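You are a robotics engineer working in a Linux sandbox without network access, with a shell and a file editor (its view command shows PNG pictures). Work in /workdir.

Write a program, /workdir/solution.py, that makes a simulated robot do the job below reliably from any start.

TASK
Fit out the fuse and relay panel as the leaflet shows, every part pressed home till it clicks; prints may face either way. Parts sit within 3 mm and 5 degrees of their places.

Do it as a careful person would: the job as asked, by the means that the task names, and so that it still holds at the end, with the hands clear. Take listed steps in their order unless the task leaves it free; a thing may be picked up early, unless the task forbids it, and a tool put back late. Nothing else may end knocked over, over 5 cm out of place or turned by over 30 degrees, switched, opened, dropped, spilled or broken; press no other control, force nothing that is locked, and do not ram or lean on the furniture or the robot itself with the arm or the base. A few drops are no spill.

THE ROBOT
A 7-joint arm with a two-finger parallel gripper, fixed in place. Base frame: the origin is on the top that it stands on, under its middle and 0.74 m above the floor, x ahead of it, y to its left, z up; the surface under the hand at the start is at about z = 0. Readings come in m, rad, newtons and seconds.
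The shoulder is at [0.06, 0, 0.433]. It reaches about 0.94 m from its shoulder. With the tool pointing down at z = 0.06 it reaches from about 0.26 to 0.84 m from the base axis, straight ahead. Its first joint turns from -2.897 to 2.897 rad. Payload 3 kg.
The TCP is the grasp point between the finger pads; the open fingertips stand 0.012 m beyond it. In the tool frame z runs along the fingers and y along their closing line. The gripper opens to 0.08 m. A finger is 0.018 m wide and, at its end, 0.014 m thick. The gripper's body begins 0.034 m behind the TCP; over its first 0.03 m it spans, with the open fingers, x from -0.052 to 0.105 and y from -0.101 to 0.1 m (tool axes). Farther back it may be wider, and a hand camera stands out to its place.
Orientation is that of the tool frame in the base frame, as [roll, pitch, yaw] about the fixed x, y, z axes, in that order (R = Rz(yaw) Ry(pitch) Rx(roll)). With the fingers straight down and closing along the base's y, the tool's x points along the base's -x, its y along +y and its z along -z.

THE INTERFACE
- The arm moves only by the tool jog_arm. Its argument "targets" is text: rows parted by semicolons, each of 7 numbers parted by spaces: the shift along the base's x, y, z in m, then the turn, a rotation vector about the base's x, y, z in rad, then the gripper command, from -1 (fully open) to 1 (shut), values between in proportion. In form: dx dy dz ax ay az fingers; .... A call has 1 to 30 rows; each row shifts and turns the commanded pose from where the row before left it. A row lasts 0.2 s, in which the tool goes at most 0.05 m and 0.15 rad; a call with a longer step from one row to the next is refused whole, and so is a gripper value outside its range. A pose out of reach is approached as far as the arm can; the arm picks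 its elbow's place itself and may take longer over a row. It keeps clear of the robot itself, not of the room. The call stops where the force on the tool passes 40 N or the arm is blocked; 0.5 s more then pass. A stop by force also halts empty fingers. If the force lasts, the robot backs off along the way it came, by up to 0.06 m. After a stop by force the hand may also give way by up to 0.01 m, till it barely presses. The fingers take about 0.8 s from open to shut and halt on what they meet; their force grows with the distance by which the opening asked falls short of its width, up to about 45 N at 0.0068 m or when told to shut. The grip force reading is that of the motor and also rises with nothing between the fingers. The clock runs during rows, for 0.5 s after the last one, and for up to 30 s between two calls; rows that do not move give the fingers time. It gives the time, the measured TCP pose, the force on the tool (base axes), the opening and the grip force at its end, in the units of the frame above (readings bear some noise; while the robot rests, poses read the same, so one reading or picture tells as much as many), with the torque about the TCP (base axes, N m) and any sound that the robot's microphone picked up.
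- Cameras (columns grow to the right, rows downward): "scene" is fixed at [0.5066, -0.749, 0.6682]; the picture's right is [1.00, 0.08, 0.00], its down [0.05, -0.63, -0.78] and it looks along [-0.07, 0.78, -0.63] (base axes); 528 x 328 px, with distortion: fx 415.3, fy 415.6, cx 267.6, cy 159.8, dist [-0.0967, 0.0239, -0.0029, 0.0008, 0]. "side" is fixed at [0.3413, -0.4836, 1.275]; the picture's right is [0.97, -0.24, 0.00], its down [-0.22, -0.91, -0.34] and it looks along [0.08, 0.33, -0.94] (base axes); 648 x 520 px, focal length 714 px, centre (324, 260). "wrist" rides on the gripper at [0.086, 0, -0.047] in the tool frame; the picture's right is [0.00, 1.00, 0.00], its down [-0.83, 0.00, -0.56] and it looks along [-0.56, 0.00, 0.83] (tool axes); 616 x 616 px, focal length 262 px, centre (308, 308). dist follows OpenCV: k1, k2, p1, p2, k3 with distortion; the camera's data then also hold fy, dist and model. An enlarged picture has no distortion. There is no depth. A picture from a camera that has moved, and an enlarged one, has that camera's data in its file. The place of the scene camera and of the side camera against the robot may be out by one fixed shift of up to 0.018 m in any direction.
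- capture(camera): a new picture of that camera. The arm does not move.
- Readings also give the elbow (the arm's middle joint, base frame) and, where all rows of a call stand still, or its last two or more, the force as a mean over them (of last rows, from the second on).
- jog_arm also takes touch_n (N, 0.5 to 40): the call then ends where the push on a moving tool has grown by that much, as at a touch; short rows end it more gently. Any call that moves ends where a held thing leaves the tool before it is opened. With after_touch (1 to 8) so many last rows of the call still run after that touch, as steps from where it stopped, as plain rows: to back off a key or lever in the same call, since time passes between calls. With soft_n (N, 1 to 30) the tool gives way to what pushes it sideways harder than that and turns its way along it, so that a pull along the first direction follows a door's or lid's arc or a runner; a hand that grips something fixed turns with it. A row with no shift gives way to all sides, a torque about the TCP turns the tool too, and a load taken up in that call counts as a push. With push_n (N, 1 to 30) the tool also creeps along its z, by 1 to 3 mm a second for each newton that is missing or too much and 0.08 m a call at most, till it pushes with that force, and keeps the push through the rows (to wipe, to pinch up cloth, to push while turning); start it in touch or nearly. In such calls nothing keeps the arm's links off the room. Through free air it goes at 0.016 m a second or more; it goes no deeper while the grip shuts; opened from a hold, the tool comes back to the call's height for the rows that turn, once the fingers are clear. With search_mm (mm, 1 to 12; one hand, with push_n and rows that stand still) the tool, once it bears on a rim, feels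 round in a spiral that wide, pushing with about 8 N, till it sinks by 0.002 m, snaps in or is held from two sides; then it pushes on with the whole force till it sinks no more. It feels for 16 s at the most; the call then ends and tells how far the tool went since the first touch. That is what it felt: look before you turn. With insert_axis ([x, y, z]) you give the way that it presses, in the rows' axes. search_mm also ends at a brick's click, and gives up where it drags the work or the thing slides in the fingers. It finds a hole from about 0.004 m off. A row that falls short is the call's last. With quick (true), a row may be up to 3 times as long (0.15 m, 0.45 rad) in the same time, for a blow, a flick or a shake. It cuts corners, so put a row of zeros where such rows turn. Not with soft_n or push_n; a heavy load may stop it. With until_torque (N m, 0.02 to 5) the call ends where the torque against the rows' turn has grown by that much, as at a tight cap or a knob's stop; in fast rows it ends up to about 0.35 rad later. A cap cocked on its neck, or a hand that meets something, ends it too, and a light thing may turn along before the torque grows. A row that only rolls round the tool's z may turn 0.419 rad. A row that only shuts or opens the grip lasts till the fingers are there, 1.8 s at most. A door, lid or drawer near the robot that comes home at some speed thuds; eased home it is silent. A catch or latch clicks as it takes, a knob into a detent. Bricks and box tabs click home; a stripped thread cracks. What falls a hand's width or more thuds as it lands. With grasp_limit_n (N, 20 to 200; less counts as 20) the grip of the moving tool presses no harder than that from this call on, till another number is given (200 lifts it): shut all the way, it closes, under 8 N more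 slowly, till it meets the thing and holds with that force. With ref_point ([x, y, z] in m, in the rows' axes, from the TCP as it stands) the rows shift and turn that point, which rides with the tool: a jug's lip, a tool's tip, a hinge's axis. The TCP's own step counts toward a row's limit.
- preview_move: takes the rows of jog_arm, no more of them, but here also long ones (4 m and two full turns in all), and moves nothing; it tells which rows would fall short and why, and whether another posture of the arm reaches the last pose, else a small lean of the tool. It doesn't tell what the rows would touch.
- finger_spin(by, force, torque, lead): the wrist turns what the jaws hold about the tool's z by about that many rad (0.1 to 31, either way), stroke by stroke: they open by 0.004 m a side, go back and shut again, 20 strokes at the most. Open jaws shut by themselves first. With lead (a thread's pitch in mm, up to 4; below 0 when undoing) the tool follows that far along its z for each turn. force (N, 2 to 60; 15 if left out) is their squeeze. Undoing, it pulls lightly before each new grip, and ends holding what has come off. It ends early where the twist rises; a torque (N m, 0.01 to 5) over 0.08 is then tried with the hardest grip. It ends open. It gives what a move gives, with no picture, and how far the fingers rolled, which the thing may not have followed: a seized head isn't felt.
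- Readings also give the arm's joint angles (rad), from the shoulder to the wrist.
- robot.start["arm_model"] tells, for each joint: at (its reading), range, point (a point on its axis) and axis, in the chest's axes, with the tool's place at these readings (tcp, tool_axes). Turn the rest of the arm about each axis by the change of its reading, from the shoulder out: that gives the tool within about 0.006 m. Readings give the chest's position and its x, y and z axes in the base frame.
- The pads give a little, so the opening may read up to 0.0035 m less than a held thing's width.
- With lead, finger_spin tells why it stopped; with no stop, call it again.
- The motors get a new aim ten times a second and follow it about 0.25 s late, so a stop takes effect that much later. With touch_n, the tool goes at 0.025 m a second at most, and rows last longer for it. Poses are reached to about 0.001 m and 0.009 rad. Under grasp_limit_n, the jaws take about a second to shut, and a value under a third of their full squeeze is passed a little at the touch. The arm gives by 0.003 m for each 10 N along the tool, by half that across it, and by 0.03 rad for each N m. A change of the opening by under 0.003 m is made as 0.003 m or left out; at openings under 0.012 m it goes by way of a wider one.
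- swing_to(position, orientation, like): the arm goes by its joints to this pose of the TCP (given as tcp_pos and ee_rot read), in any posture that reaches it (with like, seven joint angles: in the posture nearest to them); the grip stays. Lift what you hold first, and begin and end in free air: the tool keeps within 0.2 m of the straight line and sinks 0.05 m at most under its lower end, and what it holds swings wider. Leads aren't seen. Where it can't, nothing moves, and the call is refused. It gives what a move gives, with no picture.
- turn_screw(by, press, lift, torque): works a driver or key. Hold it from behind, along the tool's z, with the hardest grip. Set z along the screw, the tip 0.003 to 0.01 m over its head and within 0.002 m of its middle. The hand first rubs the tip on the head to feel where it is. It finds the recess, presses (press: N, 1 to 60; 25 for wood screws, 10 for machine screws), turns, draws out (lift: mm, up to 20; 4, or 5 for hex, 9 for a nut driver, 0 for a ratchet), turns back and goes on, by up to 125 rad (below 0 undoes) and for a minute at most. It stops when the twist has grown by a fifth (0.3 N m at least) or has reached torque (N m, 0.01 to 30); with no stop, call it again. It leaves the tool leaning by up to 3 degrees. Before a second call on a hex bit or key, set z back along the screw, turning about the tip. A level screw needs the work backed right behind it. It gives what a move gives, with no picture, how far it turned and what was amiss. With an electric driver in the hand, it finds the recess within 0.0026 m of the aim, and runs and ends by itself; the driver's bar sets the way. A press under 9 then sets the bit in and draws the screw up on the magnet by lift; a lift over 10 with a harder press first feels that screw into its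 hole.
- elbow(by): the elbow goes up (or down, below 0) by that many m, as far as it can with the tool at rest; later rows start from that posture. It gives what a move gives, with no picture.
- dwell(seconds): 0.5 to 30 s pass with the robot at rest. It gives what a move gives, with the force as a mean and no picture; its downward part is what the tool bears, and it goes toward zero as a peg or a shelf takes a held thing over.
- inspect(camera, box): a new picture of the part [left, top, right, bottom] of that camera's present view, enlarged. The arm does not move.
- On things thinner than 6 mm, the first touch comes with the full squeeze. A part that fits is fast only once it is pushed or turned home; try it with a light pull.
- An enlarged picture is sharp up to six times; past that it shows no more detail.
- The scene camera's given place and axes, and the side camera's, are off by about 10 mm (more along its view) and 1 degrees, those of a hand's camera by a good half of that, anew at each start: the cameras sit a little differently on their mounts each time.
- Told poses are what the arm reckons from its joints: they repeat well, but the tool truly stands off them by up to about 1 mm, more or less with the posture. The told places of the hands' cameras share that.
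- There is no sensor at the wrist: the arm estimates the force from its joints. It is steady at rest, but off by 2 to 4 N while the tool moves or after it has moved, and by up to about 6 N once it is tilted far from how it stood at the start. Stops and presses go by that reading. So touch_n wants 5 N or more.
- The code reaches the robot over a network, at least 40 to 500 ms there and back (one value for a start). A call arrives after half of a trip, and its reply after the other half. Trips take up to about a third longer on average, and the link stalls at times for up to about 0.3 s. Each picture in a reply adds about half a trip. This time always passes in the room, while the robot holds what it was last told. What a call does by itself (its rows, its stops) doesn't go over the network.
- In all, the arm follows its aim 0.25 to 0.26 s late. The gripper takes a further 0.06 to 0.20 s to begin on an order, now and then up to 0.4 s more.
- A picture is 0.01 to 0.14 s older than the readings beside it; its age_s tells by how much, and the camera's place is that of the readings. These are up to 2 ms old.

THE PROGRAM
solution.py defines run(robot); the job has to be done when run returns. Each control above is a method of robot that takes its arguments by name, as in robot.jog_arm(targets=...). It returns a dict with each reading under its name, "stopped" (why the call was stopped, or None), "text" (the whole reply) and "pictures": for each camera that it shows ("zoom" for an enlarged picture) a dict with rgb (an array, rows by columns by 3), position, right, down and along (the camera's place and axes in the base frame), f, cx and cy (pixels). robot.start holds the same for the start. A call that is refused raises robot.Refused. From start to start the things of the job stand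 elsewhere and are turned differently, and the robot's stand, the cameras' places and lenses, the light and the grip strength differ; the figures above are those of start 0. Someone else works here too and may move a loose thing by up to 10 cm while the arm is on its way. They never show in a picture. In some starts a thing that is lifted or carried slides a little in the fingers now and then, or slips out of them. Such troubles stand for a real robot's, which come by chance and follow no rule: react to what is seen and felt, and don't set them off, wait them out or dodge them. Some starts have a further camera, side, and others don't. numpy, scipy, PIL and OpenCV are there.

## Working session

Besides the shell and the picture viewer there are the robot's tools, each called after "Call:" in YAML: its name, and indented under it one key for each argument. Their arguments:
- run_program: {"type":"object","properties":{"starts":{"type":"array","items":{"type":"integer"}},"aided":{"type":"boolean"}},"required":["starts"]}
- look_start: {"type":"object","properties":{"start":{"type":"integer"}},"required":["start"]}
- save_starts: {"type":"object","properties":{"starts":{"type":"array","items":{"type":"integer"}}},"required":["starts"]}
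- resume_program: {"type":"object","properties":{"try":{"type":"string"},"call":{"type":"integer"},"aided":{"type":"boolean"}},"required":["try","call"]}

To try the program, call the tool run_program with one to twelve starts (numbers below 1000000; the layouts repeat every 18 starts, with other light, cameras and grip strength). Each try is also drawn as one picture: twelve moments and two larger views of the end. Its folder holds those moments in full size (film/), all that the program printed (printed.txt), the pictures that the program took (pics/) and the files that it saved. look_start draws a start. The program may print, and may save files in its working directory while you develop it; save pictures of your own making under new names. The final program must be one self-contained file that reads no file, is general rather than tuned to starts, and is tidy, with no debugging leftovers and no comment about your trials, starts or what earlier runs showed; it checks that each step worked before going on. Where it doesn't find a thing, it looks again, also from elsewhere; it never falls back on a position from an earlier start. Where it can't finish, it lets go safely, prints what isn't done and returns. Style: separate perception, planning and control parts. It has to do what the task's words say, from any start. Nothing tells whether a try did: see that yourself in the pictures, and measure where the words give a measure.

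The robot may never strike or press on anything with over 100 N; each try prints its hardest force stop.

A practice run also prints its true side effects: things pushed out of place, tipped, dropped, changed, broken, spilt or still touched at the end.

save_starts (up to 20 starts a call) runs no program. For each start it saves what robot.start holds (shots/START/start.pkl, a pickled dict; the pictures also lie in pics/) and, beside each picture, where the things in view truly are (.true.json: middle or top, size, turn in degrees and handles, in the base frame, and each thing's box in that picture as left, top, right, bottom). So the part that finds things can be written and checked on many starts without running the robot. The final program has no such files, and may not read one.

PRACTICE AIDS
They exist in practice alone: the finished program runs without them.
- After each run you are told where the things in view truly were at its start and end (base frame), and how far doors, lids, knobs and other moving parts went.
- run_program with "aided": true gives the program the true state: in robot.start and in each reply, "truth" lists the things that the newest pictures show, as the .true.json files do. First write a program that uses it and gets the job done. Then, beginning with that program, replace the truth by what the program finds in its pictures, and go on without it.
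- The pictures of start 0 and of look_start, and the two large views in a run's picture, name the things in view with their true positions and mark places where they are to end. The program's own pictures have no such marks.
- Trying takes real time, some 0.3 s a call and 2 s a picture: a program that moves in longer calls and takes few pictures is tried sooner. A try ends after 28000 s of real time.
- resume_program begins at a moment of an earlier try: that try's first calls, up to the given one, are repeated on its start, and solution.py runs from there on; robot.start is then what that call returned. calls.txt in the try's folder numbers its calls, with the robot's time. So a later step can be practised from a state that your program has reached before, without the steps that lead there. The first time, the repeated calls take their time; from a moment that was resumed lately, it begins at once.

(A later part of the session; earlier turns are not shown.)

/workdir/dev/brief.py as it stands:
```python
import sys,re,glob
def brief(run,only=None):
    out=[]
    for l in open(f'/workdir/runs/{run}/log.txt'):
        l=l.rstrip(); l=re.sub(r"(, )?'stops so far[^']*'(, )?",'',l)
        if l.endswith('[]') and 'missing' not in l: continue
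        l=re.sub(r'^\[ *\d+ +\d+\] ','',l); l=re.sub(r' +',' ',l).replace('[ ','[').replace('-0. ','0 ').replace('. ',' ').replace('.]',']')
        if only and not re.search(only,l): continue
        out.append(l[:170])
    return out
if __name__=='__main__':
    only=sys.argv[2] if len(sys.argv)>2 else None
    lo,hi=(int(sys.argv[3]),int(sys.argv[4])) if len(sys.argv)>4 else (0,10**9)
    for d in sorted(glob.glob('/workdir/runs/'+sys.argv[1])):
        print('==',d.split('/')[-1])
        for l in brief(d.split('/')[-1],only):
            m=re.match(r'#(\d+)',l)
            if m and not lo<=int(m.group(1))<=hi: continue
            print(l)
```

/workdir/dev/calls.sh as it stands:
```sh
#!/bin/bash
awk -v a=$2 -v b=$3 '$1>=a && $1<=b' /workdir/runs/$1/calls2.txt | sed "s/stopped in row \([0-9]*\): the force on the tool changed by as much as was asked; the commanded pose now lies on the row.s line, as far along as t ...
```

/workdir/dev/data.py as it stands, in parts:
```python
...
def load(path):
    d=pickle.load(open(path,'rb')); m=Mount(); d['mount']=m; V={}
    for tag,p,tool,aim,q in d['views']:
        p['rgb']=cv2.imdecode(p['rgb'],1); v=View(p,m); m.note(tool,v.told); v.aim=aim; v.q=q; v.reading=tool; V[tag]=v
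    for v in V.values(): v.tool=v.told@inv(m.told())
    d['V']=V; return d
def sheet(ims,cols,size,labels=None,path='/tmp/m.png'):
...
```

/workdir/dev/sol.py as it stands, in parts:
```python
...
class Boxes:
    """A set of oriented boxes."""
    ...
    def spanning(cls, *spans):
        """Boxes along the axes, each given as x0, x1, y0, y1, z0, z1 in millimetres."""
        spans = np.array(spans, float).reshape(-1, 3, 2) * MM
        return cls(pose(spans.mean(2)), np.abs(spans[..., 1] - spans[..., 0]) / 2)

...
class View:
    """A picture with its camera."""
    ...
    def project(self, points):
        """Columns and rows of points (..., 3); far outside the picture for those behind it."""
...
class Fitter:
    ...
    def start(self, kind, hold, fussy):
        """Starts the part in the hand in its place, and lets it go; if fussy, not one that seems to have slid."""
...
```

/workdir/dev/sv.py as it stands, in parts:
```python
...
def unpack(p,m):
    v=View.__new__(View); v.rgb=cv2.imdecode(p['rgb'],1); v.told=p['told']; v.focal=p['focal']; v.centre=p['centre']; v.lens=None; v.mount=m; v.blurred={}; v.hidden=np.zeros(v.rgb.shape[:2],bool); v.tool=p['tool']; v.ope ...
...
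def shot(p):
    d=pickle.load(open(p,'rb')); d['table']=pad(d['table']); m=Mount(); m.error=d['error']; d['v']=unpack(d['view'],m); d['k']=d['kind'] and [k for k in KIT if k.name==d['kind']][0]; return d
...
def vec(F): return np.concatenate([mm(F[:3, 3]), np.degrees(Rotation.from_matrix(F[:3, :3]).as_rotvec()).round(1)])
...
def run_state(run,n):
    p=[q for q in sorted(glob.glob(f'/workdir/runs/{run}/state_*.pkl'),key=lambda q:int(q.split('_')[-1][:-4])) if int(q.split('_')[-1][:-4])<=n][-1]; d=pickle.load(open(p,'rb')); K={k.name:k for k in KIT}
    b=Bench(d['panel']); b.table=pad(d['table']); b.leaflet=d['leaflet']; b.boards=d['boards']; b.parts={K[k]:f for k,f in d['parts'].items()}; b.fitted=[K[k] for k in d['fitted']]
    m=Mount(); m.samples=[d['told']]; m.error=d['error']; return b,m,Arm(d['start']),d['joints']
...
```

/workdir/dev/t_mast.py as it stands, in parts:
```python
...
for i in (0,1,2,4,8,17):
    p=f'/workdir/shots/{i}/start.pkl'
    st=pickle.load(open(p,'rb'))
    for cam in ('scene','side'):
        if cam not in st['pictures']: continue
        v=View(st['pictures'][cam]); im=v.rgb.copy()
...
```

View /tmp/m.png

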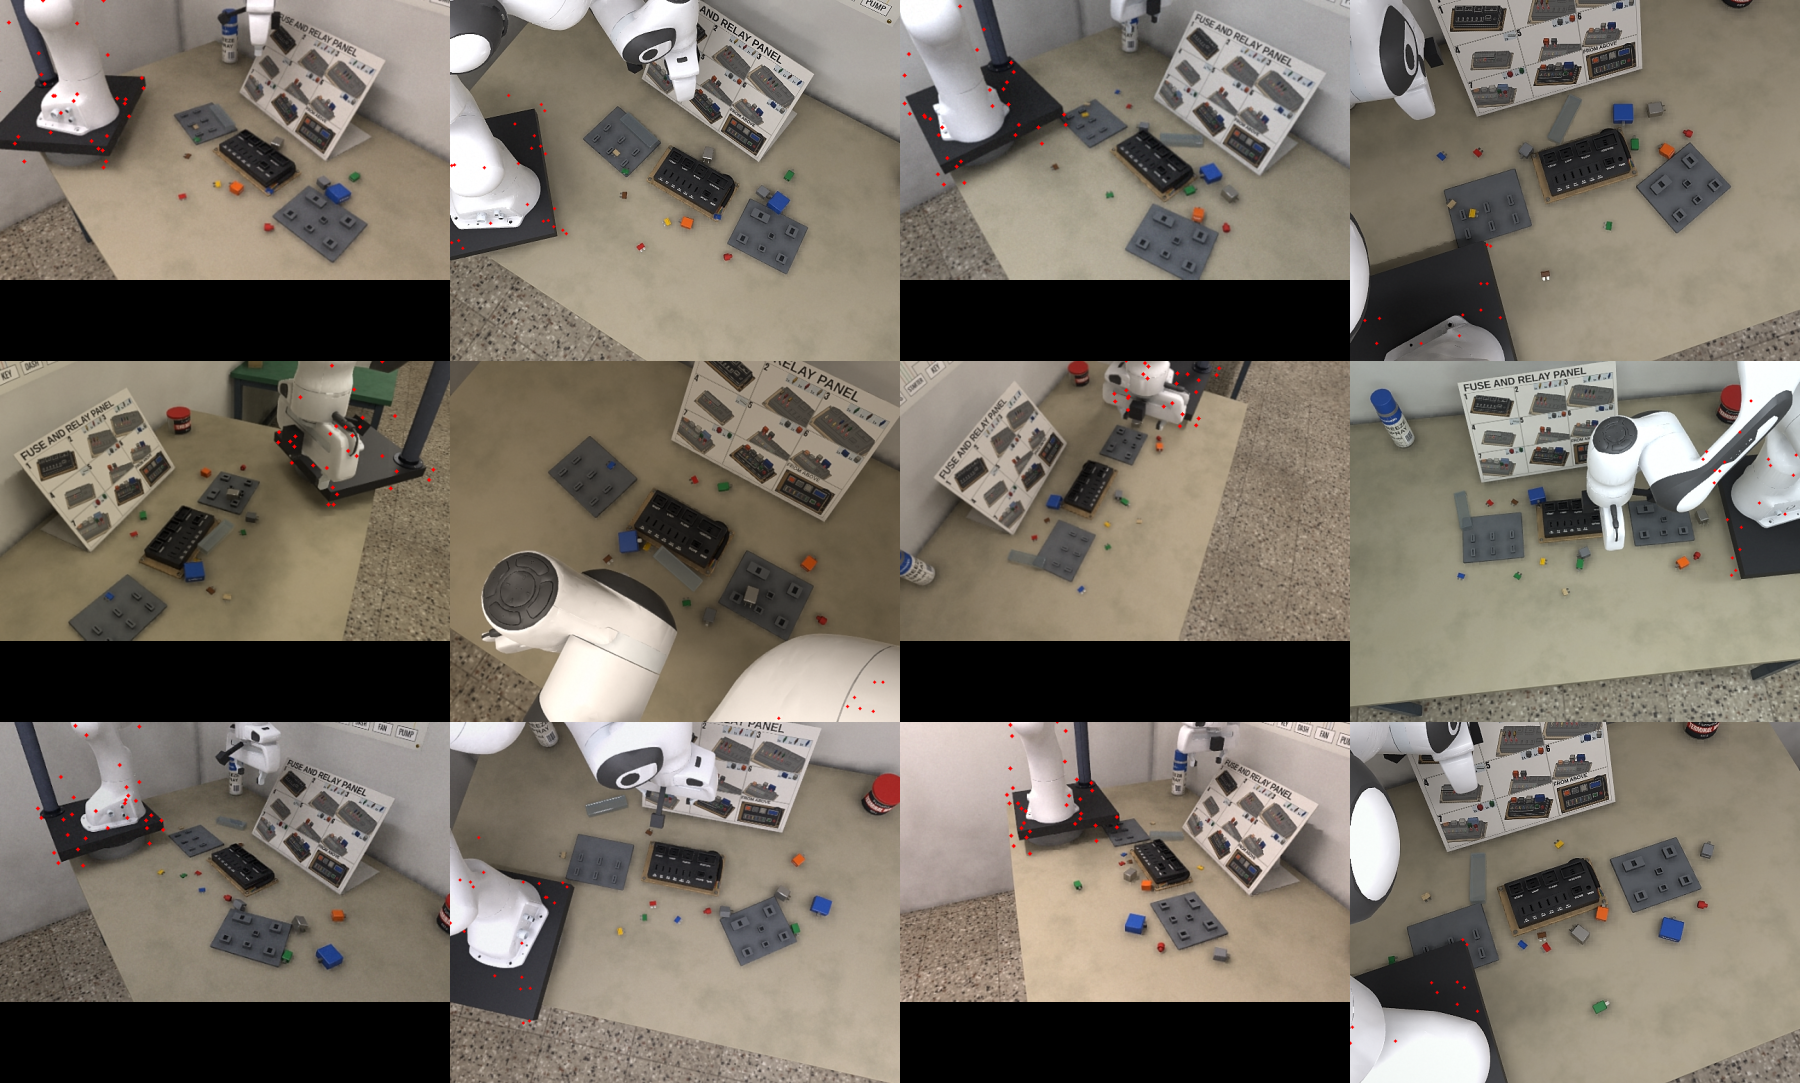

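```bash
cd /workdir/dev; cat > t_mast2.py <<'E'
from sv import *
ims=[]
M=Boxes.spanning((-185,-125,140,200,100,900))
for i in (0,1,2,8,17,3,5,9,12,13,14,15):
    st=pickle.load(open(f'/workdir/shots/{i}/start.pkl','rb')); v=View(st['pictures']['scene']); im=v.rgb.copy()
    pts=np.array([[-0.155,0.17,z] for z in np.arange(0.1,1.0,0.05)])
    px=v.project(pts)
    for u,w in px: cv2.circle(im,(int(u),int(w)),2,(255,0,0),-1)
    u=int(np.clip(px[0,0],100,428)); ims.append(im[:200,u-100:u+100])
sheet(ims,6,280)
E
python3 t_mast2.py
```

```text
(no output)
```

View /tmp/m.png

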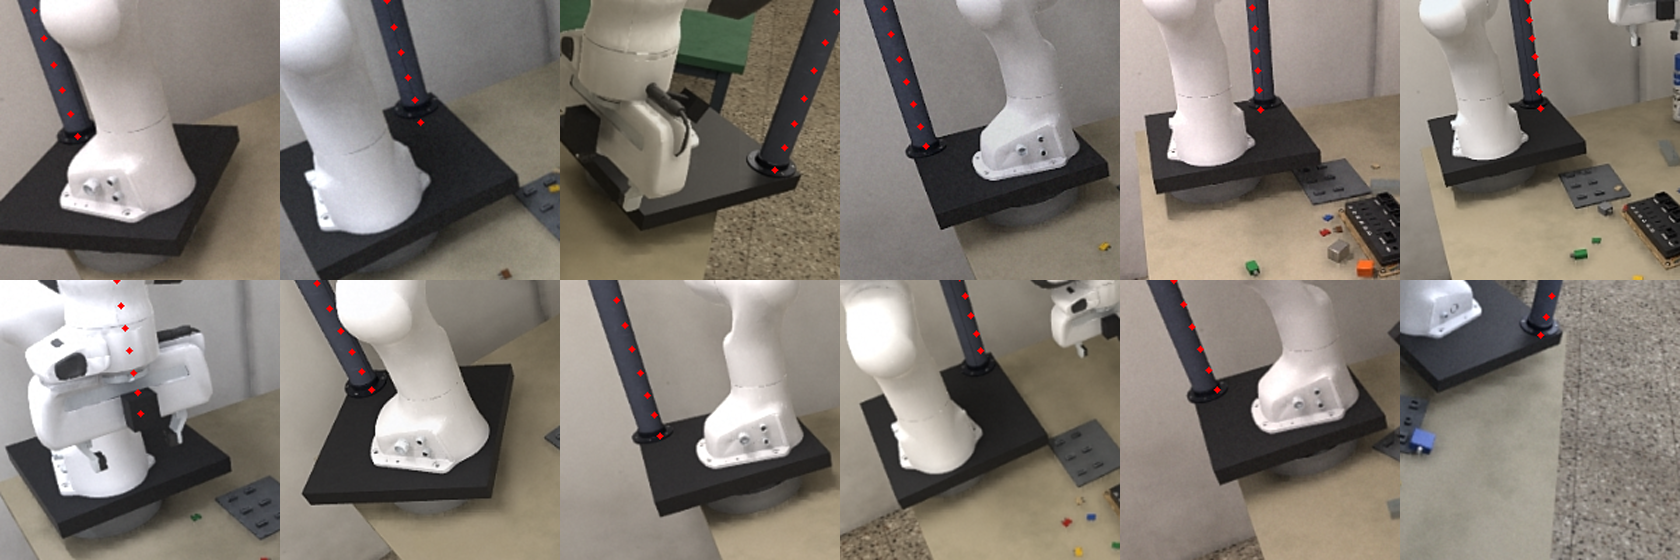

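View /workdir/runs/028_start71/film/01_99s.png

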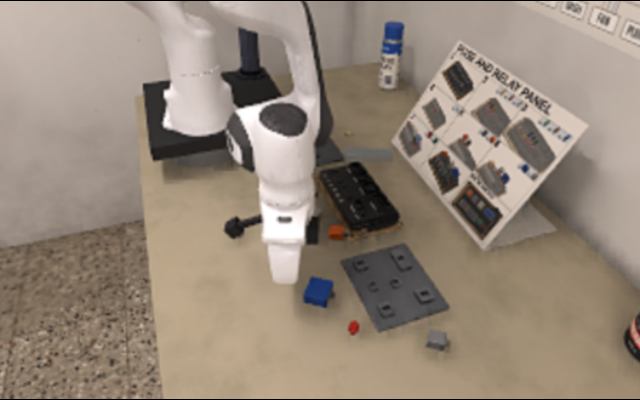

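```bash
cd /workdir/dev; cat t_plan.py; cat hard.py | head -40; python3 brief.py '028_start68' 'examine|TROUBLE|stock|DONE|slid|take |set down|REFUSED|reach' 0 1100 | cut -c1-140
```

```text
from sv import *
import multiprocessing as mp
cv2.setNumThreads(1)
def true_bench(i):
    b=bench_of(i)
    for k in KIT:
        r=FITS[i,k.name]; G=squared(k.shape,pose(-r['med']*MM+Z*b.panel[2,3])@r['G']); t=r['true']
        flat=laid(k.shape,G,0); low=apply(G,k.shape.corners)[:,2].min()-b.panel[2,3]
        if norm(difference(flat,G)[1])<5*DEG: G=laid(k.shape,G,b.panel[2,3]+(0.008 if low>0.005 else 0))
        b.parts[k]=G
    return b
def one(i):
    start=pickle.load(open(glob.glob(f'/workdir/runs/01[56]_start{i}/survey.pkl')[0],'rb'))['start']; arm=Arm(start); q=np.array(start['joint angles'])
    b=true_bench(i); P=Planner(arm,b,q); s='%2d'%i; t0=time.time(); notes=[]
    for k in KIT:
        h=P.fit(k)
        if h: s+=' F%3.1f/%2.0f'%(h.cost+h.take.cost+h.leave.cost,lean_of(h.tool)/DEG)
        else:
            h=P.move(k,(0,15))
            if h:
                b.parts[k]=h.rest; h2=P.fit(k); s+=' M%3.1f%s'%(h.cost,'   ' if h2 else '!!!')
                if h.cost>4.5: notes.append((k.name,'closing',h.local[:3,1].round(),'lean %.0f'%(lean_of(h.tool)/DEG),round(h.cost,1)))
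            else: s+=' -------'; notes.append((k.name,'NONE',(middle(k.shape,b.parts[k])*1000).round(),b.parts[k][2,:3].round(2)))
        b.parts[k]=b.home(k); b.fitted.append(k)
    return s+' %.0fs'%(time.time()-t0)+''.join('\n      '+' '.join(map(str,n)) for n in notes[:3])
if __name__=='__main__':
    with mp.Pool(2) as p:
        for r in p.imap(one,list(map(int,sys.argv[1:])) or range(18)): print(r,flush=True)
import sys; sys.path.insert(0,'/workdir/dev')
from t_plan import *
HARD=((1,'20'),(2,'20'),(4,'15'),(5,'30'),(6,'fuse'),(7,'20'),(15,'10'),(17,'30'))
def case(i,k):
    start=pickle.load(open(glob.glob(f'/workdir/runs/01[56]_start{i}/survey.pkl')[0],'rb'))['start']; arm=Arm(start); q=np.array(start['joint angles'])
    k=KK[k]; b=true_bench(i)
    for o in KIT[:KIT.index(k)]: b.parts[o]=b.home(o); b.fitted.append(o)
    return k,b,arm,q
== 028_start68
#62 stock 2 missing [] off []
#70 examine 20 A fuse True 0.67 [130.4 113.5 2.3] [0 1 0.04] err [-1.2 0.3 0.6] tilt 88/87
#70 take 20 A fuse move cost 1.7 lean 0->0 closing [-1 0 -0] [0 10.5 5.4]
#83 set down [100 -160 2.3]
#91 examine 20 A fuse False 0.03 [100 -160 2.3] [0 1 0.04] err [93.9 -63.4 -7.4] tilt 88/180
#129 stock 2 missing [] off []
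#135 examine 20 A fuse True 0.62 [37.2 -252.3 6.2] [0 0 -1] err [-1.1 1.2 -0.1] tilt 180/180
#135 take 20 A fuse move cost 2.9 lean 0->29 closing [-1 0 -0] [0 -5 -0.3]
#151 set down [100 -200 2.3]
#158 examine 20 A fuse True 0.74 [106.1 -206 2.3] [0 1 0.04] err [-1.1 0.9 0.6] tilt 88/87
#158 take 20 A fuse FIT cost 3.1 lean 47->41 closing [1 0 -0] [0 13 13.1]
#184 DONE 20 A fuse
#192 examine 10 A fuse True 0.92 [-331.1 -57.4 10.3] [0 1 0.04] err [-0.5 -0.4 0.6] tilt 88/87
#192 take 10 A fuse move cost 5.2 lean 52->52 closing [1 0 0] [0 12.7 12 ]
#205 set down [100 -240 2.3]
#212 examine 10 A fuse True 0.91 [101.6 -241.5 2.3] [0 1 0.04] err [-0.7 0.5 0.6] tilt 88/87
#212 take 10 A fuse FIT cost 3.1 lean 47->41 closing [1 0 -0] [0 13 13.1]
#237 DONE 10 A fuse
#245 examine 5 A fuse True 0.81 [-214.3 2 10.3] [0 1 0.04] err [-0.3 0.3 0.6] tilt 88/87
#245 take 5 A fuse move cost 1.7 lean 0->0 closing [1 0 0] [0 10.4 6.9]
#251 sight TROUBLE the 5 A fuse is not where it was
#261 examine 5 A fuse False 0.10 [-214.3 2 10.3] [0 1 0.04] err [45.7 -36.7 0.6] tilt 88/87
#299 stock 2 missing [] off []
#307 examine 5 A fuse True 0.74 [-252.1 -44.2 10.3] [0 1 0.04] err [-0.4 0.2 0.6] tilt 88/87
#307 take 5 A fuse move cost 1.8 lean 0->0 closing [1 0 0] [0 10.4 6.9]
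#322 set down [0 -200 2.3]
#331 examine 5 A fuse True 0.52 [-0.1 -200.4 2.3] [0 1 0.04] err [-0.9 0.4 0.6] tilt 88/87
#331 take 5 A fuse FIT cost 2.9 lean 52->36 closing [1 0 0] [0 12.8 10.5]
#356 DONE 5 A fuse
#364 examine 15 A fuse True 0.55 [-5 -91.3 2.3] [0 1 0.04] err [-1 -0.1 0.6] tilt 88/87
#364 take 15 A fuse move cost 3.9 lean 0->2 closing [0 0 1] [0.4 11.1 3 ]
#377 set down [100 -160 2.3]
#384 examine 15 A fuse True 0.67 [100.8 -159.4 2.3] [0 1 0.04] err [-0.8 0.3 0.6] tilt 88/87
#384 take 15 A fuse FIT cost 3.0 lean 52->36 closing [1 0 -0] [0 12.7 13 ]
#396 travel TROUBLE a swing was stopped
#404 examine 15 A fuse False 0.03 [101.4 -159.7 2.3] [0 1 0.04] err [-154.2 -88.3 -35.4] tilt 88/84
#442 stock 2 missing [] off []
#450 examine 15 A fuse True 0.75 [18.4 -4.5 39.4] [-0.16 0.98 0.08] err [-0.5 -0.1 1.5] tilt 85/84
#450 slide 15 A fuse lean 0 [0 10 0]
#457 slid to [8.4 -4.5 39.4]
#466 examine 15 A fuse True 0.75 [14.5 1.8 37.3] [0 1 0.04] err [-1.3 -0.2 1.6] tilt 88/87
#466 slide 15 A fuse lean 15 [-50 -60 0]
#473 slid to [14.5 13.8 37.3]
#481 examine 15 A fuse True 0.84 [12.6 0.2 37.3] [0 1 0.04] err [-1.1 -0.2 1.6] tilt 88/87
#481 slide 15 A fuse lean 15 [-50 -70 0]
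#487 slid to [12.6 12.2 37.3]
#496 examine 15 A fuse True 0.82 [9.1 -0.2 37.3] [0 1 0.04] err [-0.9 0.3 1.6] tilt 88/87
#496 take 15 A fuse move cost 3.9 lean 0->2 closing [0 0 -1] [2.1 11.1 3 ]
#510 set down [0 -200 2.3]
#518 examine 15 A fuse True 0.61 [0.5 -198.7 2.3] [0 1 0.04] err [-0.1 0.8 0.6] tilt 88/87
#518 take 15 A fuse FIT cost 3.0 lean 52->36 closing [1 0 -0] [0 12.7 13 ]
#541 DONE 15 A fuse
#549 examine 7.5 A fuse True 0.84 [31.1 -114 2.3] [0 1 0.04] err [-1 0.9 0.6] tilt 88/87
#549 take 7.5 A fuse move cost 1.7 lean 0->0 closing [1 0 0] [0 10.4 6.9]
#562 set down [100 -160 2.3]
#569 examine 7.5 A fuse True 0.81 [100.1 -159.2 2.3] [0 1 0.04] err [-0.6 0.1 0.6] tilt 88/87
#569 take 7.5 A fuse FIT cost 3.0 lean 52->36 closing [1 0 -0] [0 12.7 13 ]
#593 DONE 7.5 A fuse
#601 examine 30 A fuse True 0.65 [-140.7 -24 2.3] [0 1 0.04] err [-0.1 -0.4 0.6] tilt 88/87
#601 take 30 A fuse move cost 1.7 lean 0->0 closing [-1 0 -0] [0 10.5 5.4]
#616 set down [100 -160 2.3]
#624 examine 30 A fuse True 0.74 [100.2 -159.6 2.3] [0 1 0.04] err [-0.9 0.2 0.6] tilt 88/87
#624 take 30 A fuse FIT cost 3.2 lean 52->36 closing [1 0 -0] [0 12.6 14.5]
#635 travel TROUBLE a swing was stopped
#644 examine 30 A fuse False 0.03 [100.5 -160.1 2.3] [0 1 0.04] err [-159.4 -49.1 -33.4] tilt 88/87
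#682 stock 2 missing [] off ['30 A fuse']
#691 examine 30 A fuse True 0.29 [245.2 159.4 9.6] [0.21 0.88 0.43] err [160.2 -191.3 -27.5] tilt 65/87
#691 take 30 A fuse move cost 3.0 lean 15->9 closing [-1 0 -0] [0 10.6 9.7]
#701 take TROUBLE the 30 A fuse slipped
#711 examine 30 A fuse False 0.08 [244.9 160.3 9.6] [0.21 0.88 0.43] err [161.1 -191.1 -27.5] tilt 65/87
#748 stock 2 missing [] off ['lamp relay']
#756 examine 30 A fuse True 0.79 [54.7 3.1 37.3] [0 1 0.04] err [-1.4 0.1 1.6] tilt 88/87
#756 slide 30 A fuse lean 0 [-50 -40 0]
#763 slid to [48.7 3.1 37.3]
#771 examine 30 A fuse True 0.80 [57.2 3.2 37.3] [0 1 0.04] err [-1.2 0.8 1.6] tilt 88/87
#771 slide 30 A fuse lean 0 [-20 -30 0]
#778 slid to [87.2 -16.7 37.3]
#785 examine 30 A fuse True 0.73 [74.2 -8.9 37.3] [0 1 0.04] err [-0.9 0 1.6] tilt 88/87
#785 slide 30 A fuse lean 15 [-20 -20 0]
#792 slid to [94.2 -28.9 37.3]
#800 examine 30 A fuse True 0.71 [90.8 -22.6 37.3] [0 1 0.04] err [-1.2 0.5 1.6] tilt 88/87
#800 take 30 A fuse FIT cost 3.2 lean 52->36 closing [1 0 0] [0 12.6 14.5]
#820 DONE 30 A fuse
#828 examine fuse cover True 0.18 [-89.1 -149.1 10 ] [0 0 1] err [-0.7 0.3 0.4] tilt 0/0
#828 take fuse cover FIT cost 1.2 lean 15->15 closing [0 1 0] [0 0 18.4]
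#837 take TROUBLE the fuse cover slipped
#847 examine fuse cover False 0.05 [-88.7 -149.6 10 ] [0 0 1] err [4.8 44 0.4] tilt 0/180
#885 stock 2 missing [] off []
#893 examine fuse cover True 0.12 [-45.1 -155.1 10 ] [0 0 1] err [-0.7 0.4 0.4] tilt 0/180
#893 take fuse cover FIT cost 0.7 lean 0->0 closing [0 -1 -0] [0 0 16.5]
#902 take TROUBLE the fuse cover slipped
#912 examine fuse cover True 0.11 [-45.1 -153.6 10 ] [0 0 1] err [-0.3 0.4 0.4] tilt 0/180
#912 take fuse cover FIT cost 1.3 lean 15->15 closing [0 1 0] [0 0 18.4]
#931 start TROUBLE the fuse cover would not go in
#938 set down
#946 examine fuse cover True 0.13 [-45 -154.9 10 ] [0 0 1] err [-0.6 0.3 0.4] tilt 0/180
#946 take fuse cover move cost 1.5 lean 0->0 closing [0 -1 -0] [0 0 12.8]
#954 take TROUBLE the fingers did not close on the fuse cover
#962 examine fuse cover True 0.12 [-45 -155.1 10 ] [0 0 1] err [-0.8 0.3 0.4] tilt 0/180
#962 take fuse cover move cost 1.9 lean 15->15 closing [0 1 0] [10 0 15.5]
#975 set down [50 -200 10]
#983 examine fuse cover True 0.14 [50 -198.8 10 ] [0 0 1] err [-0.6 0.3 0.4] tilt 0/180
#983 take fuse cover FIT cost 0.7 lean 0->0 closing [0 -1 -0] [0 0 16.5]
#1003 start TROUBLE the fuse cover would not go in
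#1010 set down
#1050 stock 2 missing [] off ['fuse cover']
#1059 examine fuse cover True 0.08 [-298.4 -25.3 10 ] [0 0 1] err [173.3 348.5 0.4] tilt 0/180
#1059 take fuse cover FIT cost 2.3 lean 45->45 closing [0 -1 -0] [0 0 23.8]
#1067 take TROUBLE the fingers did not close on the fuse cover
#1075 examine fuse cover True 0.11 [-298.7 -24.4 10 ] [0 0 1] err [174.2 348.9 0.4] tilt 0/180
#1075 take fuse cover FIT cost 1.3 lean 0->0 closing [0 1 0] [-20 0 21]
#1085 take TROUBLE the fingers did not close on the fuse cover
#1095 examine fuse cover True 0.12 [-299.2 -24.9 8.9] [0.01 -0.09 1 ] err [173.7 349.4 -0.7] tilt 5/180
#1095 take fuse cover FIT cost 3.1 lean 5->0 closing [0 -1 -0] [-24.8 0 30.7]
```

```bash
cd /workdir/dev; python3 brief.py '028_start68' 'examine|TROUBLE|stock|DONE|slid |set down|REFUSED|reach' 1100 2300 | cut -c1-140;  python3 brief.py '028_start68' '.' 828 935 | cut -c1-140
```

```text
== 028_start68
#1106 take TROUBLE the fingers did not close on the fuse cover
#1117 examine fuse cover False 0.06 [-298.2 -26.1 8.9] [0.01 -0.09 1 ] err [172.5 348.3 -0.7] tilt 5/180
#1155 stock 2 missing [] off ['fuse cover']
#1163 examine fuse cover False 0.00 [16.1 32.9 52.4] [0.01 0.21 0.98] err [231.2 34 42.7] tilt 12/180
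#1171 examine fuse cover False 0.00 [-59.6 34.8 53.5] [-0.02 -0.02 1 ] err [233.2 109.7 43.9] tilt 1/180
#1179 examine fuse cover False 0.00 [38.7 -40.6 42.9] [-0.04 -0.16 0.99] err [157.6 11.5 33.3] tilt 9/180
#1222 REFUSED swing_to it found no way there; nothing moved
#1248 stock 2 missing [] off ['fuse cover']
#1258 examine fuse cover True 0.12 [-265.6 -9.7 12.7] [-0.05 0.07 1 ] err [188.8 315.7 3.1] tilt 5/180
#1262 sight TROUBLE the fuse cover is not where it was
#1271 examine fuse cover True 0.12 [-265.6 -9.4 10 ] [0 0 1] err [189.1 315.7 0.4] tilt 0/180
#1276 slide TROUBLE the fingers did not meet the fuse cover
#1286 examine starter relay True 0.46 [227.3 29.4 18 ] [0 1 0] err [-1.5 0.4 0.4] tilt 90/90
#1292 reach_down TROUBLE the fingers met something beside the starter relay
#1301 examine starter relay True 0.47 [227.4 29.5 18 ] [0 1 0] err [-1.4 0.3 0.4] tilt 90/90
#1309 reach_down TROUBLE the fingers met something beside the starter relay
#1317 examine starter relay True 0.49 [227.1 29.4 18 ] [0 1 -0] err [-1.5 0.6 0.4] tilt 90/90
#1326 slid to [237 63.4 18 ]
#1334 examine starter relay True 0.45 [232.7 51.1 12 ] [-1 0 0] err [-1.4 0.9 0.4] tilt 90/90
#1347 set down [150 -160 12]
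#1355 examine starter relay True 0.49 [149.7 -159.1 12 ] [-1 0 0] err [-1.2 1.1 0.4] tilt 90/90
#1379 DONE starter relay
#1387 examine lamp relay True 0.30 [-122.2 43.3 15.7] [0.28 0.95 0.11] err [-0.7 -0.1 1.6] tilt 83/79
#1403 set down [50 -120 10]
#1410 examine lamp relay True 0.38 [49.5 -119.7 10 ] [0 1 0] err [-1.1 0.9 0.4] tilt 90/90
#1417 reach_down TROUBLE the fingers met something beside the lamp relay
#1428 examine lamp relay True 0.29 [49.4 -121 10 ] [0 1 0] err [-2.4 1.1 0.4] tilt 90/90
#1434 reach_down TROUBLE the fingers met something beside the lamp relay
#1445 examine lamp relay True 0.32 [49.6 -121.3 10 ] [0 1 -0] err [-2.6 0.9 0.4] tilt 90/90
#1451 reach_down TROUBLE the fingers met something beside the lamp relay
#1462 examine lamp relay True 0.32 [49.4 -121.2 10 ] [0 1 0] err [-2.5 1.1 0.4] tilt 90/90
#1469 slid to [49.4 -115.2 10 ]
#1476 examine lamp relay True 0.35 [49.8 -120.5 10 ] [0 1 0] err [-0.8 0.7 0.4] tilt 90/90
#1483 reach_down TROUBLE the fingers met something beside the lamp relay
#1494 examine lamp relay True 0.35 [49.9 -120.7 10 ] [0 1 0] err [-1.1 0.6 0.4] tilt 90/90
#1500 reach_down TROUBLE the fingers met something beside the lamp relay
#1539 stock 2 missing [] off ['fuse cover', 'lamp relay']
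#1547 examine lamp relay True 0.20 [291 31.8 12.1] [-0.97 0.25 0.01] err [146.8 -235.4 2.4] tilt 90/90
#1555 take TROUBLE the fingers did not close on the lamp relay
#1563 examine lamp relay True 0.20 [289 15.4 27.3] [0.01 -0.12 -0.99] err [130.8 -238 22.1] tilt 173/90
#1573 take TROUBLE the fingers did not close on the lamp relay
#1581 examine lamp relay True 0.25 [287.7 5.8 10 ] [0 1 0] err [125.2 -236.6 0.4] tilt 90/90
#1589 take TROUBLE the fingers did not close on the lamp relay
#1598 examine lamp relay True 0.25 [275.3 9.3 8 ] [-1 -0.01 0 ] err [119.8 -224.2 -1.7] tilt 90/90
#1604 slide TROUBLE the fingers did not meet the lamp relay
#1613 examine lamp relay True 0.24 [275.2 9.3 8 ] [-1 0.01 0.01] err [128.7 -224 -1.7] tilt 89/90
#1622 slid to [287.2 15.3 8 ]
#1629 examine lamp relay True 0.21 [273.1 9.9 8 ] [-1 0.05 -0.01] err [129.3 -221.9 -1.6] tilt 91/90
#1634 reach_down TROUBLE the fingers met something beside the lamp relay
#1643 examine flasher unit True 0.25 [188.5 103.3 13 ] [-1 0 0] err [-1.8 0.2 0.4] tilt 90/90
#1655 set down [100 -160 13]
#1663 examine flasher unit True 0.25 [100.1 -158.4 13 ] [-1 0 0] err [-0.4 0.9 0.4] tilt 90/90
#1670 reach_down TROUBLE the fingers met something beside the flasher unit
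#1680 examine flasher unit True 0.25 [100.3 -158.6 13 ] [-1 0 -0] err [-0.6 0.7 0.4] tilt 90/90
#1687 reach_down TROUBLE the fingers met something beside the flasher unit
#1697 examine flasher unit True 0.26 [100.2 -158.5 13 ] [-1 0 -0] err [-0.5 0.8 0.4] tilt 90/90
#1703 reach_down TROUBLE the fingers met something beside the flasher unit
#1713 examine flasher unit True 0.26 [100.3 -158.6 13 ] [-1 0 0] err [-0.6 0.7 0.4] tilt 90/90
#1725 set down [100 -160 13]
#1733 examine flasher unit True 0.25 [100.5 -159 13 ] [-1 0 -0] err [-1.1 0.5 0.4] tilt 90/90
#1739 reach_down TROUBLE the fingers met something beside the flasher unit
#1749 examine flasher unit True 0.24 [100.5 -159.3 13 ] [-1 0 0] err [-1.3 0.5 0.4] tilt 90/90
#1756 reach_down TROUBLE the fingers met something beside the flasher unit
#1795 stock 2 missing [] off ['fuse cover', 'flasher unit', 'lamp relay']
#1801 examine flasher unit True 0.19 [49.8 -125.4 13 ] [0 1 -0] err [33.2 52.9 0.4] tilt 90/90
#1808 reach_down TROUBLE the fingers met something beside the flasher unit
#1819 examine flasher unit True 0.21 [49.3 -125.9 11 ] [-0.05 1 0.07] err [32.7 53.3 -2 ] tilt 86/90
#1833 set down [50 -160 13]
#1840 examine flasher unit True 0.26 [50.7 -155.2 28.4] [0.04 1 -0.08] err [3.4 51.8 16.1] tilt 94/90
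#1846 reach_down TROUBLE the fingers met something beside the flasher unit
#1854 examine flasher unit True 0.16 [50.7 -157.4 29.8] [-0.01 1 0.04] err [1.3 51.9 17 ] tilt 88/90
#1869 set down [50 -160 13]
#1877 examine flasher unit True 0.19 [50.6 -158 27.7] [0.06 1 0.08] err [0.7 52 14.7] tilt 85/90
#1883 reach_down TROUBLE the fingers met something beside the flasher unit
#1891 examine flasher unit True 0.16 [51 -158.2 29.7] [-0.01 1 0.04] err [0.4 51.7 16.9] tilt 88/90
#1906 set down [50 -160 13]
#1914 examine flasher unit True 0.18 [50.4 -154 26 ] [0 0 1] err [0.2 52.9 8.9] tilt 0/90
#1934 press TROUBLE the flasher unit did not go home
#1942 examine flasher unit True 0.32 [7.9 28.3 48 ] [0 1 -0] err [182.5 99.7 35.4] tilt 90/90
#1955 set down [50 -120 13]
#1964 examine flasher unit False 0.13 [50 -120 13] [0 1 -0] err [38.7 53.3 0.4] tilt 90/90
#2002 stock 2 missing [] off ['fuse cover', 'flasher unit', 'lamp relay']
#2008 examine flasher unit True 0.14 [43.7 -164 13 ] [-1 0 -0] err [-5.3 59.2 0.4] tilt 90/90
#2015 reach_down TROUBLE the fingers met something beside the flasher unit
#2027 examine ignition unit True 0.58 [302.3 -150.8 11 ] [0 1 0] err [-1.7 1.1 0.4] tilt 90/90
#2053 DONE ignition unit
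#2062 examine diode block True 0.48 [279.3 119.3 9 ] [-1 0 -0] err [-1.3 0.3 0.4] tilt 90/90
#2076 set down [100 -240 9]
#2084 examine diode block True 0.54 [100.7 -239.6 9 ] [-1 0 0] err [-0.9 1 0.4] tilt 90/90
#2112 press TROUBLE the diode block did not go home
#2120 examine diode block True 0.64 [56 -20.8 54.7] [-0.56 -0.01 0.83] err [-1.6 0.6 1.3] tilt 34/34
#2132 set down [-100 -120 9]
#2139 examine diode block True 0.49 [-101.1 -119 9 ] [-1 0 -0] err [-0.4 0.5 0.4] tilt 90/90
#2161 DONE diode block
#2169 examine test port bung True 0.66 [288.4 -34.4 16.5] [0 1 -0] err [-1.4 0.8 -0.1] tilt 90/90
#2181 set down [200 -200 8.5]
#2189 examine test port bung True 0.58 [199.4 -199 8.5] [0 1 0] err [-1 0.9 0.9] tilt 90/90
#2206 start TROUBLE the test port bung slid in the fingers
#2215 set down
#2224 examine test port bung True 0.62 [201.6 -196.5 8.5] [0 1 -0] err [-1.5 0.7 0.9] tilt 90/90
#2248 DONE test port bung
== 028_start68
#828 examine fuse cover True 0.18 [-89.1 -149.1 10 ] [0 0 1] err [-0.7 0.3 0.4] tilt 0/0
#828 take fuse cover FIT cost 1.2 lean 15->15 closing [0 1 0] [0 0 18.4]
#833 sight 0.20 [-0.5 -0.4 0 ] -0.1
#834 down 0.0 [-0.2 0.4 -0.8 -0.2 -0.1 -0.2]
#836 jog_arm ['stopped in row 7: the held thing left the tool; the commanded pose is now the measured one']
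#837 take TROUBLE the fuse cover slipped
#847 examine fuse cover False 0.05 [-88.7 -149.6 10 ] [0 0 1] err [4.8 44 0.4] tilt 0/180
#885 stock 2 missing [] off []
#893 examine fuse cover True 0.12 [-45.1 -155.1 10 ] [0 0 1] err [-0.7 0.4 0.4] tilt 0/180
#893 take fuse cover FIT cost 0.7 lean 0->0 closing [0 -1 -0] [0 0 16.5]
#898 sight 0.16 [-0.9 0.4 0 ] -0.2
#899 down 0.0 [0.8 0.4 0 0 -0.2 0.1]
#901 jog_arm ['stopped in row 7: the held thing left the tool; the commanded pose is now the measured one']
#902 take TROUBLE the fuse cover slipped
#912 examine fuse cover True 0.11 [-45.1 -153.6 10 ] [0 0 1] err [-0.3 0.4 0.4] tilt 0/180
#912 take fuse cover FIT cost 1.3 lean 15->15 closing [0 1 0] [0 0 18.4]
#916 sight 0.16 [-0.3 0 0 ] -0.3
#917 down 0.0 [-0.9 -0.2 -0.6 0.1 -0.1 -0.2]
#919 took 32.6 of 33.0
#922 panel [-0.2 0 0.4 0 0 0 ]
#925 jog_arm ['the tool went since the first touch: [0.0001, -0.0015, -0.0002]']
#927 jog_arm ['the tool went since the first touch: [0.0032, 0.0002, 0.0001]']
#929 jog_arm ['the tool went since the first touch: [-0.0006, 0.0027, 0.0]']
#930 enter ![1 0.3 13 ] F1 S[2.5 0.8 12.7] F9 ![1.7 0 10.1] F2 S[1.7 2.8 10.3] F9 ![2 2.3 10.2] F3 S[-0.8 1.9 10.3] F10 ![-1.4 2 10 ] F3
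#931 start TROUBLE the fuse cover would not go in
end 2249 589660
```

```bash
cd /workdir/dev; cat > t_cov.py <<'E'
from sv import *
ims=[]
for run,n in (('028_start68','828'),('028_start68','893'),('028_start68','983')):
    d=shot(f'/workdir/runs/{run}/shot_{n}_examine.pkl'); vs=[unpack(p,d['v'].mount) for p in d['views']]
    ims+=[v.rgb for v in vs]
sheet(ims,3,520)
E
python3 t_cov.py
```

```text
(no output)
```

View /tmp/m.png

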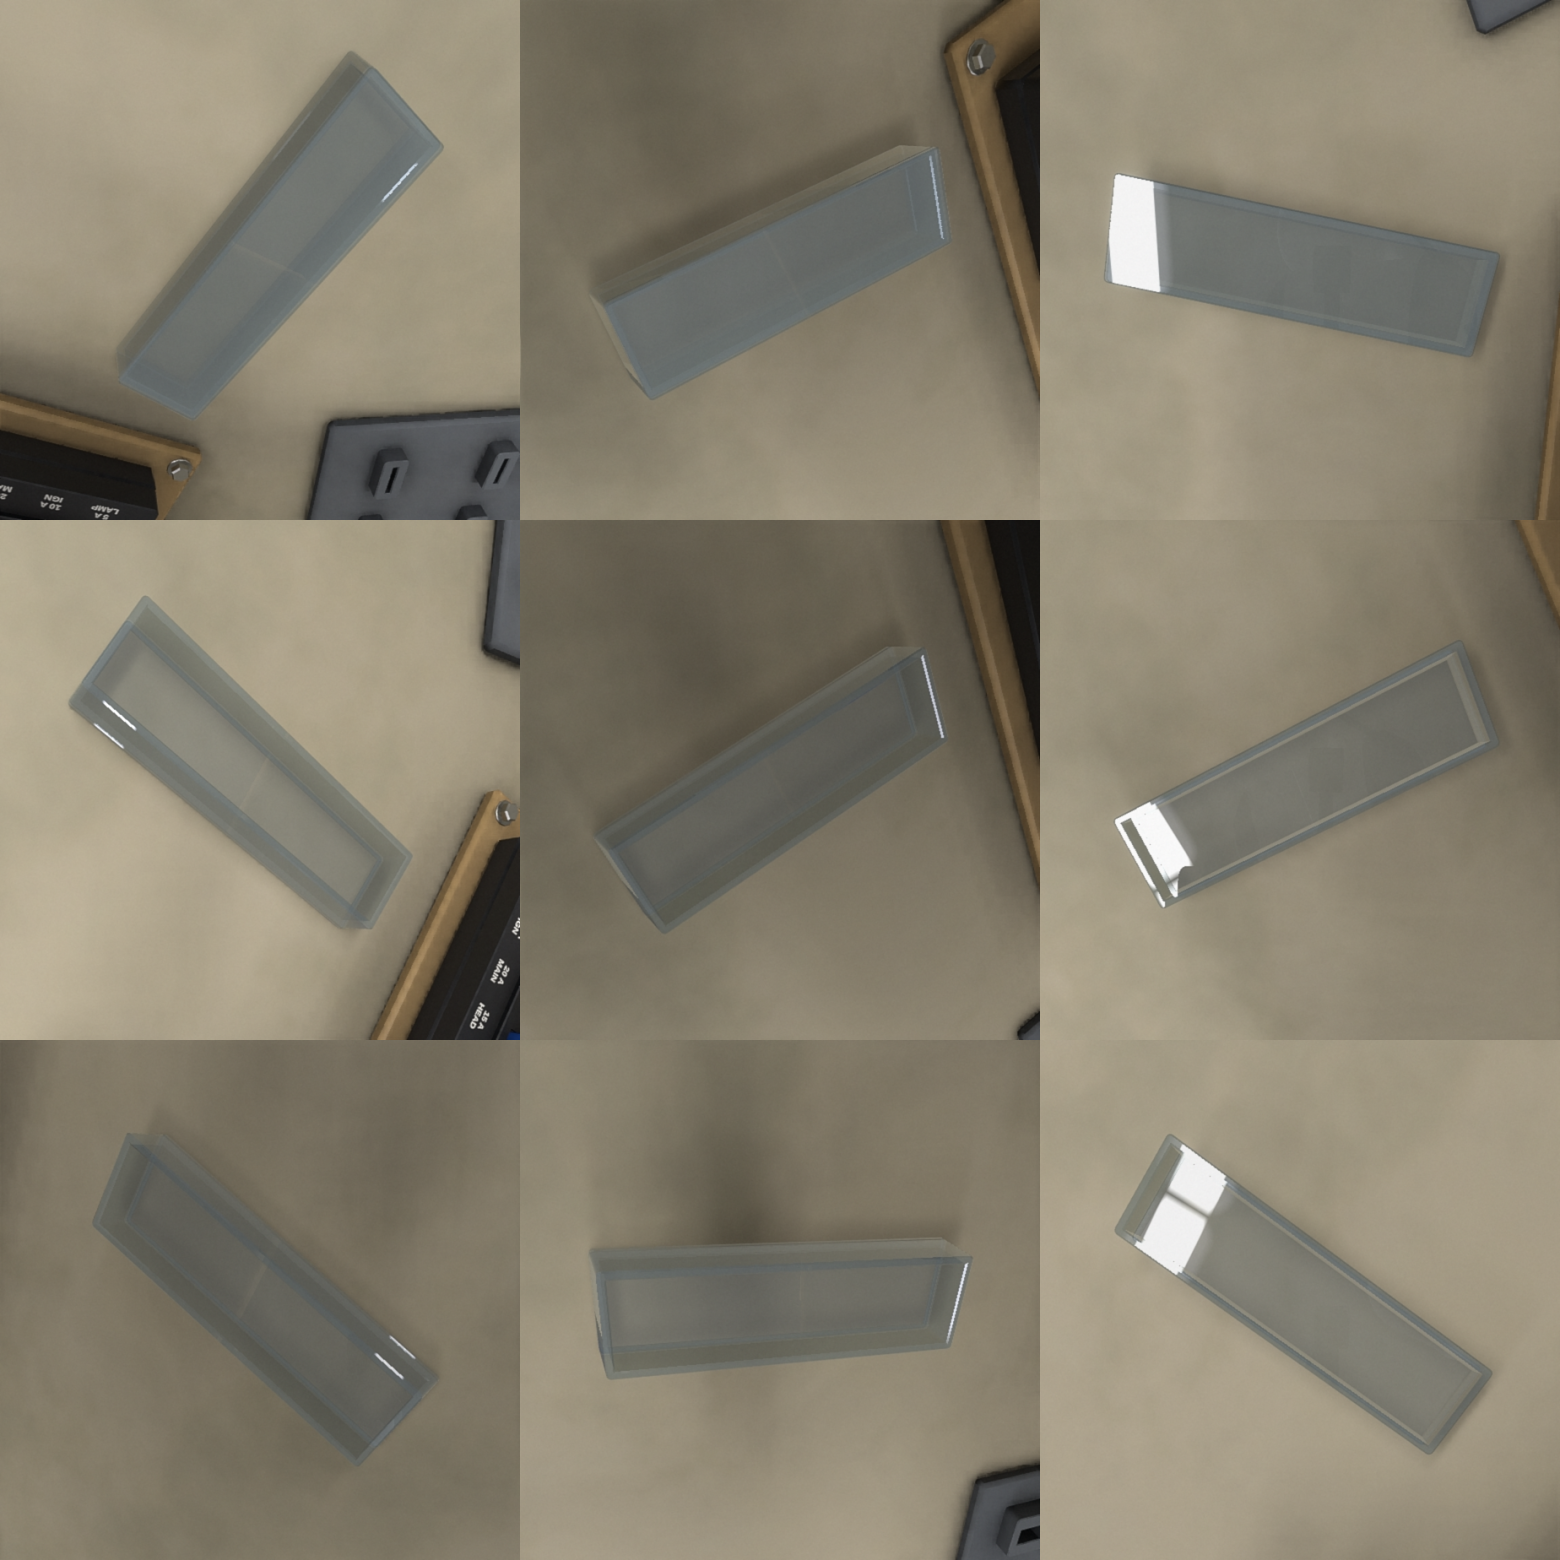

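```bash
cd /workdir/dev; cat > t_boards.py <<'E'
from sv import *
for run in sorted(glob.glob('/workdir/runs/02[678]_*')):
    run=run.split('/')[-1]; ns=sorted(int(p.split('_')[-2]) for p in glob.glob(f'/workdir/runs/{run}/shot_*_stock.pkl'))
    if len(ns)<2: continue
    for n in ns:
        b,_,_,_=run_state(run,n); print(run,n,{k:vec(inv(b.panel)@F)[[0,1,5]].round().tolist() for k,F in sorted(b.boards.items())})
E
python3 t_boards.py; python3 brief.py '028_start68' '.' 1286 1335 | cut -c1-140; bash calls.sh 028_start68 1290 1293 220
```

```text
026_start1 61 {0: [-240.0, -30.0, -0.0], 1: [201.0, -120.0, 21.0]}
026_start1 710 {0: [-240.0, -27.0, -0.0], 1: [201.0, -120.0, 22.0]}
026_start3 61 {0: [-254.0, -71.0, -4.0], 1: [241.0, -29.0, 0.0]}
026_start3 761 {0: [-255.0, -71.0, -4.0], 1: [240.0, -30.0, 0.0]}
026_start3 856 {0: [-255.0, -71.0, -4.0], 1: [240.0, -29.0, 0.0]}
026_start6 56 {0: [-240.0, -30.0, 0.0], 1: [240.0, -30.0, 0.0]}
026_start6 168 {0: [-240.0, -30.0, 0.0], 1: [240.0, -29.0, 0.0]}
027_start63 61 {0: [-273.0, 1.0, -0.0], 1: [290.0, -22.0, 11.0]}
027_start63 679 {0: [-273.0, 1.0, -0.0], 1: [290.0, -22.0, 11.0]}
027_start64 67 {0: [-232.0, -58.0, 0.0], 1: [246.0, -120.0, 5.0]}
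027_start64 273 {0: [-231.0, -58.0, 0.0], 1: [246.0, -119.0, 5.0]}
028_start66 63 {0: [-240.0, -29.0, -0.0], 1: [257.0, -21.0, -15.0]}
028_start66 497 {0: [-240.0, -29.0, 0.0], 1: [257.0, -21.0, -16.0]}
028_start67 61 {0: [-239.0, -30.0, -0.0], 1: [262.0, 33.0, 12.0]}
028_start67 272 {0: [-239.0, -30.0, -0.0], 1: [262.0, 33.0, 12.0]}
028_start67 844 {0: [-239.0, -30.0, -0.0], 1: [262.0, 33.0, 12.0]}
028_start68 62 {0: [-262.0, -67.0, 24.0], 1: [239.0, -31.0, -0.0]}
028_start68 129 {0: [-263.0, -66.0, 24.0], 1: [240.0, -30.0, 0.0]}
028_start68 299 {0: [-263.0, -67.0, 24.0], 1: [240.0, -31.0, 0.0]}
028_start68 442 {0: [-262.0, -66.0, 24.0], 1: [239.0, -30.0, -0.0]}
028_start68 682 {0: [-262.0, -66.0, 24.0], 1: [239.0, -31.0, 0.0]}
028_start68 748 {0: [-262.0, -66.0, 24.0], 1: [239.0, -31.0, -0.0]}
028_start68 885 {0: [-262.0, -67.0, 24.0], 1: [239.0, -31.0, 0.0]}
028_start68 1050 {0: [-262.0, -66.0, 24.0], 1: [239.0, -31.0, 0.0]}
028_start68 1155 {0: [-262.0, -67.0, 24.0], 1: [239.0, -31.0, -0.0]}
028_start68 1248 {0: [-263.0, -67.0, 24.0], 1: [239.0, -30.0, 0.0]}
028_start68 1539 {0: [-262.0, -67.0, 24.0], 1: [240.0, -30.0, 0.0]}
028_start68 1795 {0: [-262.0, -67.0, 24.0], 1: [228.0, -28.0, 2.0]}
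028_start68 2002 {0: [-263.0, -66.0, 24.0], 1: [227.0, -28.0, 2.0]}
028_start69 62 {0: [-241.0, -128.0, -20.0], 1: [255.0, -85.0, -2.0]}
028_start69 616 {0: [-241.0, -128.0, -20.0], 1: [255.0, -85.0, -2.0]}
028_start71 57 {0: [-240.0, -30.0, -0.0], 1: [240.0, -30.0, -0.0]}
028_start71 290 {0: [-240.0, -30.0, 0.0], 1: [240.0, -30.0, -0.0]}
028_start71 381 {0: [-240.0, -30.0, 0.0], 1: [240.0, -30.0, -0.0]}
028_start71 431 {0: [-240.0, -30.0, 0.0], 1: [240.0, -30.0, -0.0]}
028_start71 519 {0: [-240.0, -30.0, -0.0], 1: [241.0, -30.0, -0.0]}
028_start71 579 {0: [-240.0, -30.0, 0.0], 1: [240.0, -31.0, -0.0]}
028_start71 779 {0: [-241.0, -30.0, 0.0], 1: [240.0, -30.0, -0.0]}
028_start71 865 {0: [-240.0, -30.0, 0.0], 1: [240.0, -30.0, -0.0]}
028_start71 1014 {0: [-240.0, -30.0, 0.0], 1: [241.0, -30.0, -0.0]}
028_start71 1091 {0: [-240.0, -30.0, -0.0], 1: [241.0, -30.0, -0.0]}
028_start71 1164 {0: [-240.0, -30.0, -0.0], 1: [241.0, -30.0, -0.0]}
028_start71 1238 {0: [-240.0, -30.0, 0.0], 1: [240.0, -30.0, -0.0]}
028_start71 1295 {0: [-240.0, -30.0, -0.0], 1: [240.0, -31.0, -0.0]}
028_start71 1350 {0: [-239.0, -30.0, 0.0], 1: [240.0, -30.0, -0.0]}
028_start71 1693 {0: [-240.0, -30.0, -0.0], 1: [240.0, -30.0, -0.0]}
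028_start71 2074 {0: [-240.0, -30.0, -0.0], 1: [244.0, -33.0, -2.0]}
== 028_start68
#1286 examine starter relay True 0.46 [227.3 29.4 18 ] [0 1 0] err [-1.5 0.4 0.4] tilt 90/90
#1286 take starter relay move cost 1.1 lean 0->0 closing [-1 0 -0] [0 5 2.5]
#1290 sight 0.60 [0.2 0.1 0 ] -0.3
#1292 reach_down TROUBLE the fingers met something beside the starter relay
#1301 examine starter relay True 0.47 [227.4 29.5 18 ] [0 1 0] err [-1.4 0.3 0.4] tilt 90/90
#1301 take starter relay move cost 1.2 lean 0->0 closing [1 0 0] [0 5 2]
#1307 sight 0.68 [0.2 0.7 0 ] -0.3
#1309 reach_down TROUBLE the fingers met something beside the starter relay
#1317 examine starter relay True 0.49 [227.1 29.4 18 ] [0 1 -0] err [-1.5 0.6 0.4] tilt 90/90
#1317 slide starter relay lean 0 [50 -10 0]
#1321 sight 0.70 [0.6 -0.1 0 ] -0.5
#1326 slid to [237 63.4 18 ]
#1334 examine starter relay True 0.45 [232.7 51.1 12 ] [-1 0 0] err [-1.4 0.9 0.4] tilt 90/90
#1334 take starter relay move cost 0.9 lean 0->0 closing [0 1 0] [-13 0 14.5]
end 2249 589660
1291 2531.8 {'0.000018 0.000009 -0.004444 0 0 -0.000613 0.225000 x14', 'touch_n': 6} [0.3059, -0.6387, 0.0308] [-3.142, 0.0, 1.35] F [-0.5, 1.0, 2.2] w 0.0309 0.0 ["STOP 11"]
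1292 2533.5 {'0.000236 0.000293 -0.002438 0.000090 0.000397 -0.002024 0.225000 x6', 'touch_n': 8} [0.3061, -0.6388, 0.0307] [-3.136, 0.0, 1.347] F [-1.4, 0.4, 2.2] w 0.0309 0.1 ["STOP 4"]
1293 2536.1 {'0 0 0.003750 0 0 0 0.225000 x8'} [0.3055, -0.6374, 0.1332] [3.134, 0.003, 1.349] F [-2.0, 0.4, 0.9] w 0.0309 0.2 []
```

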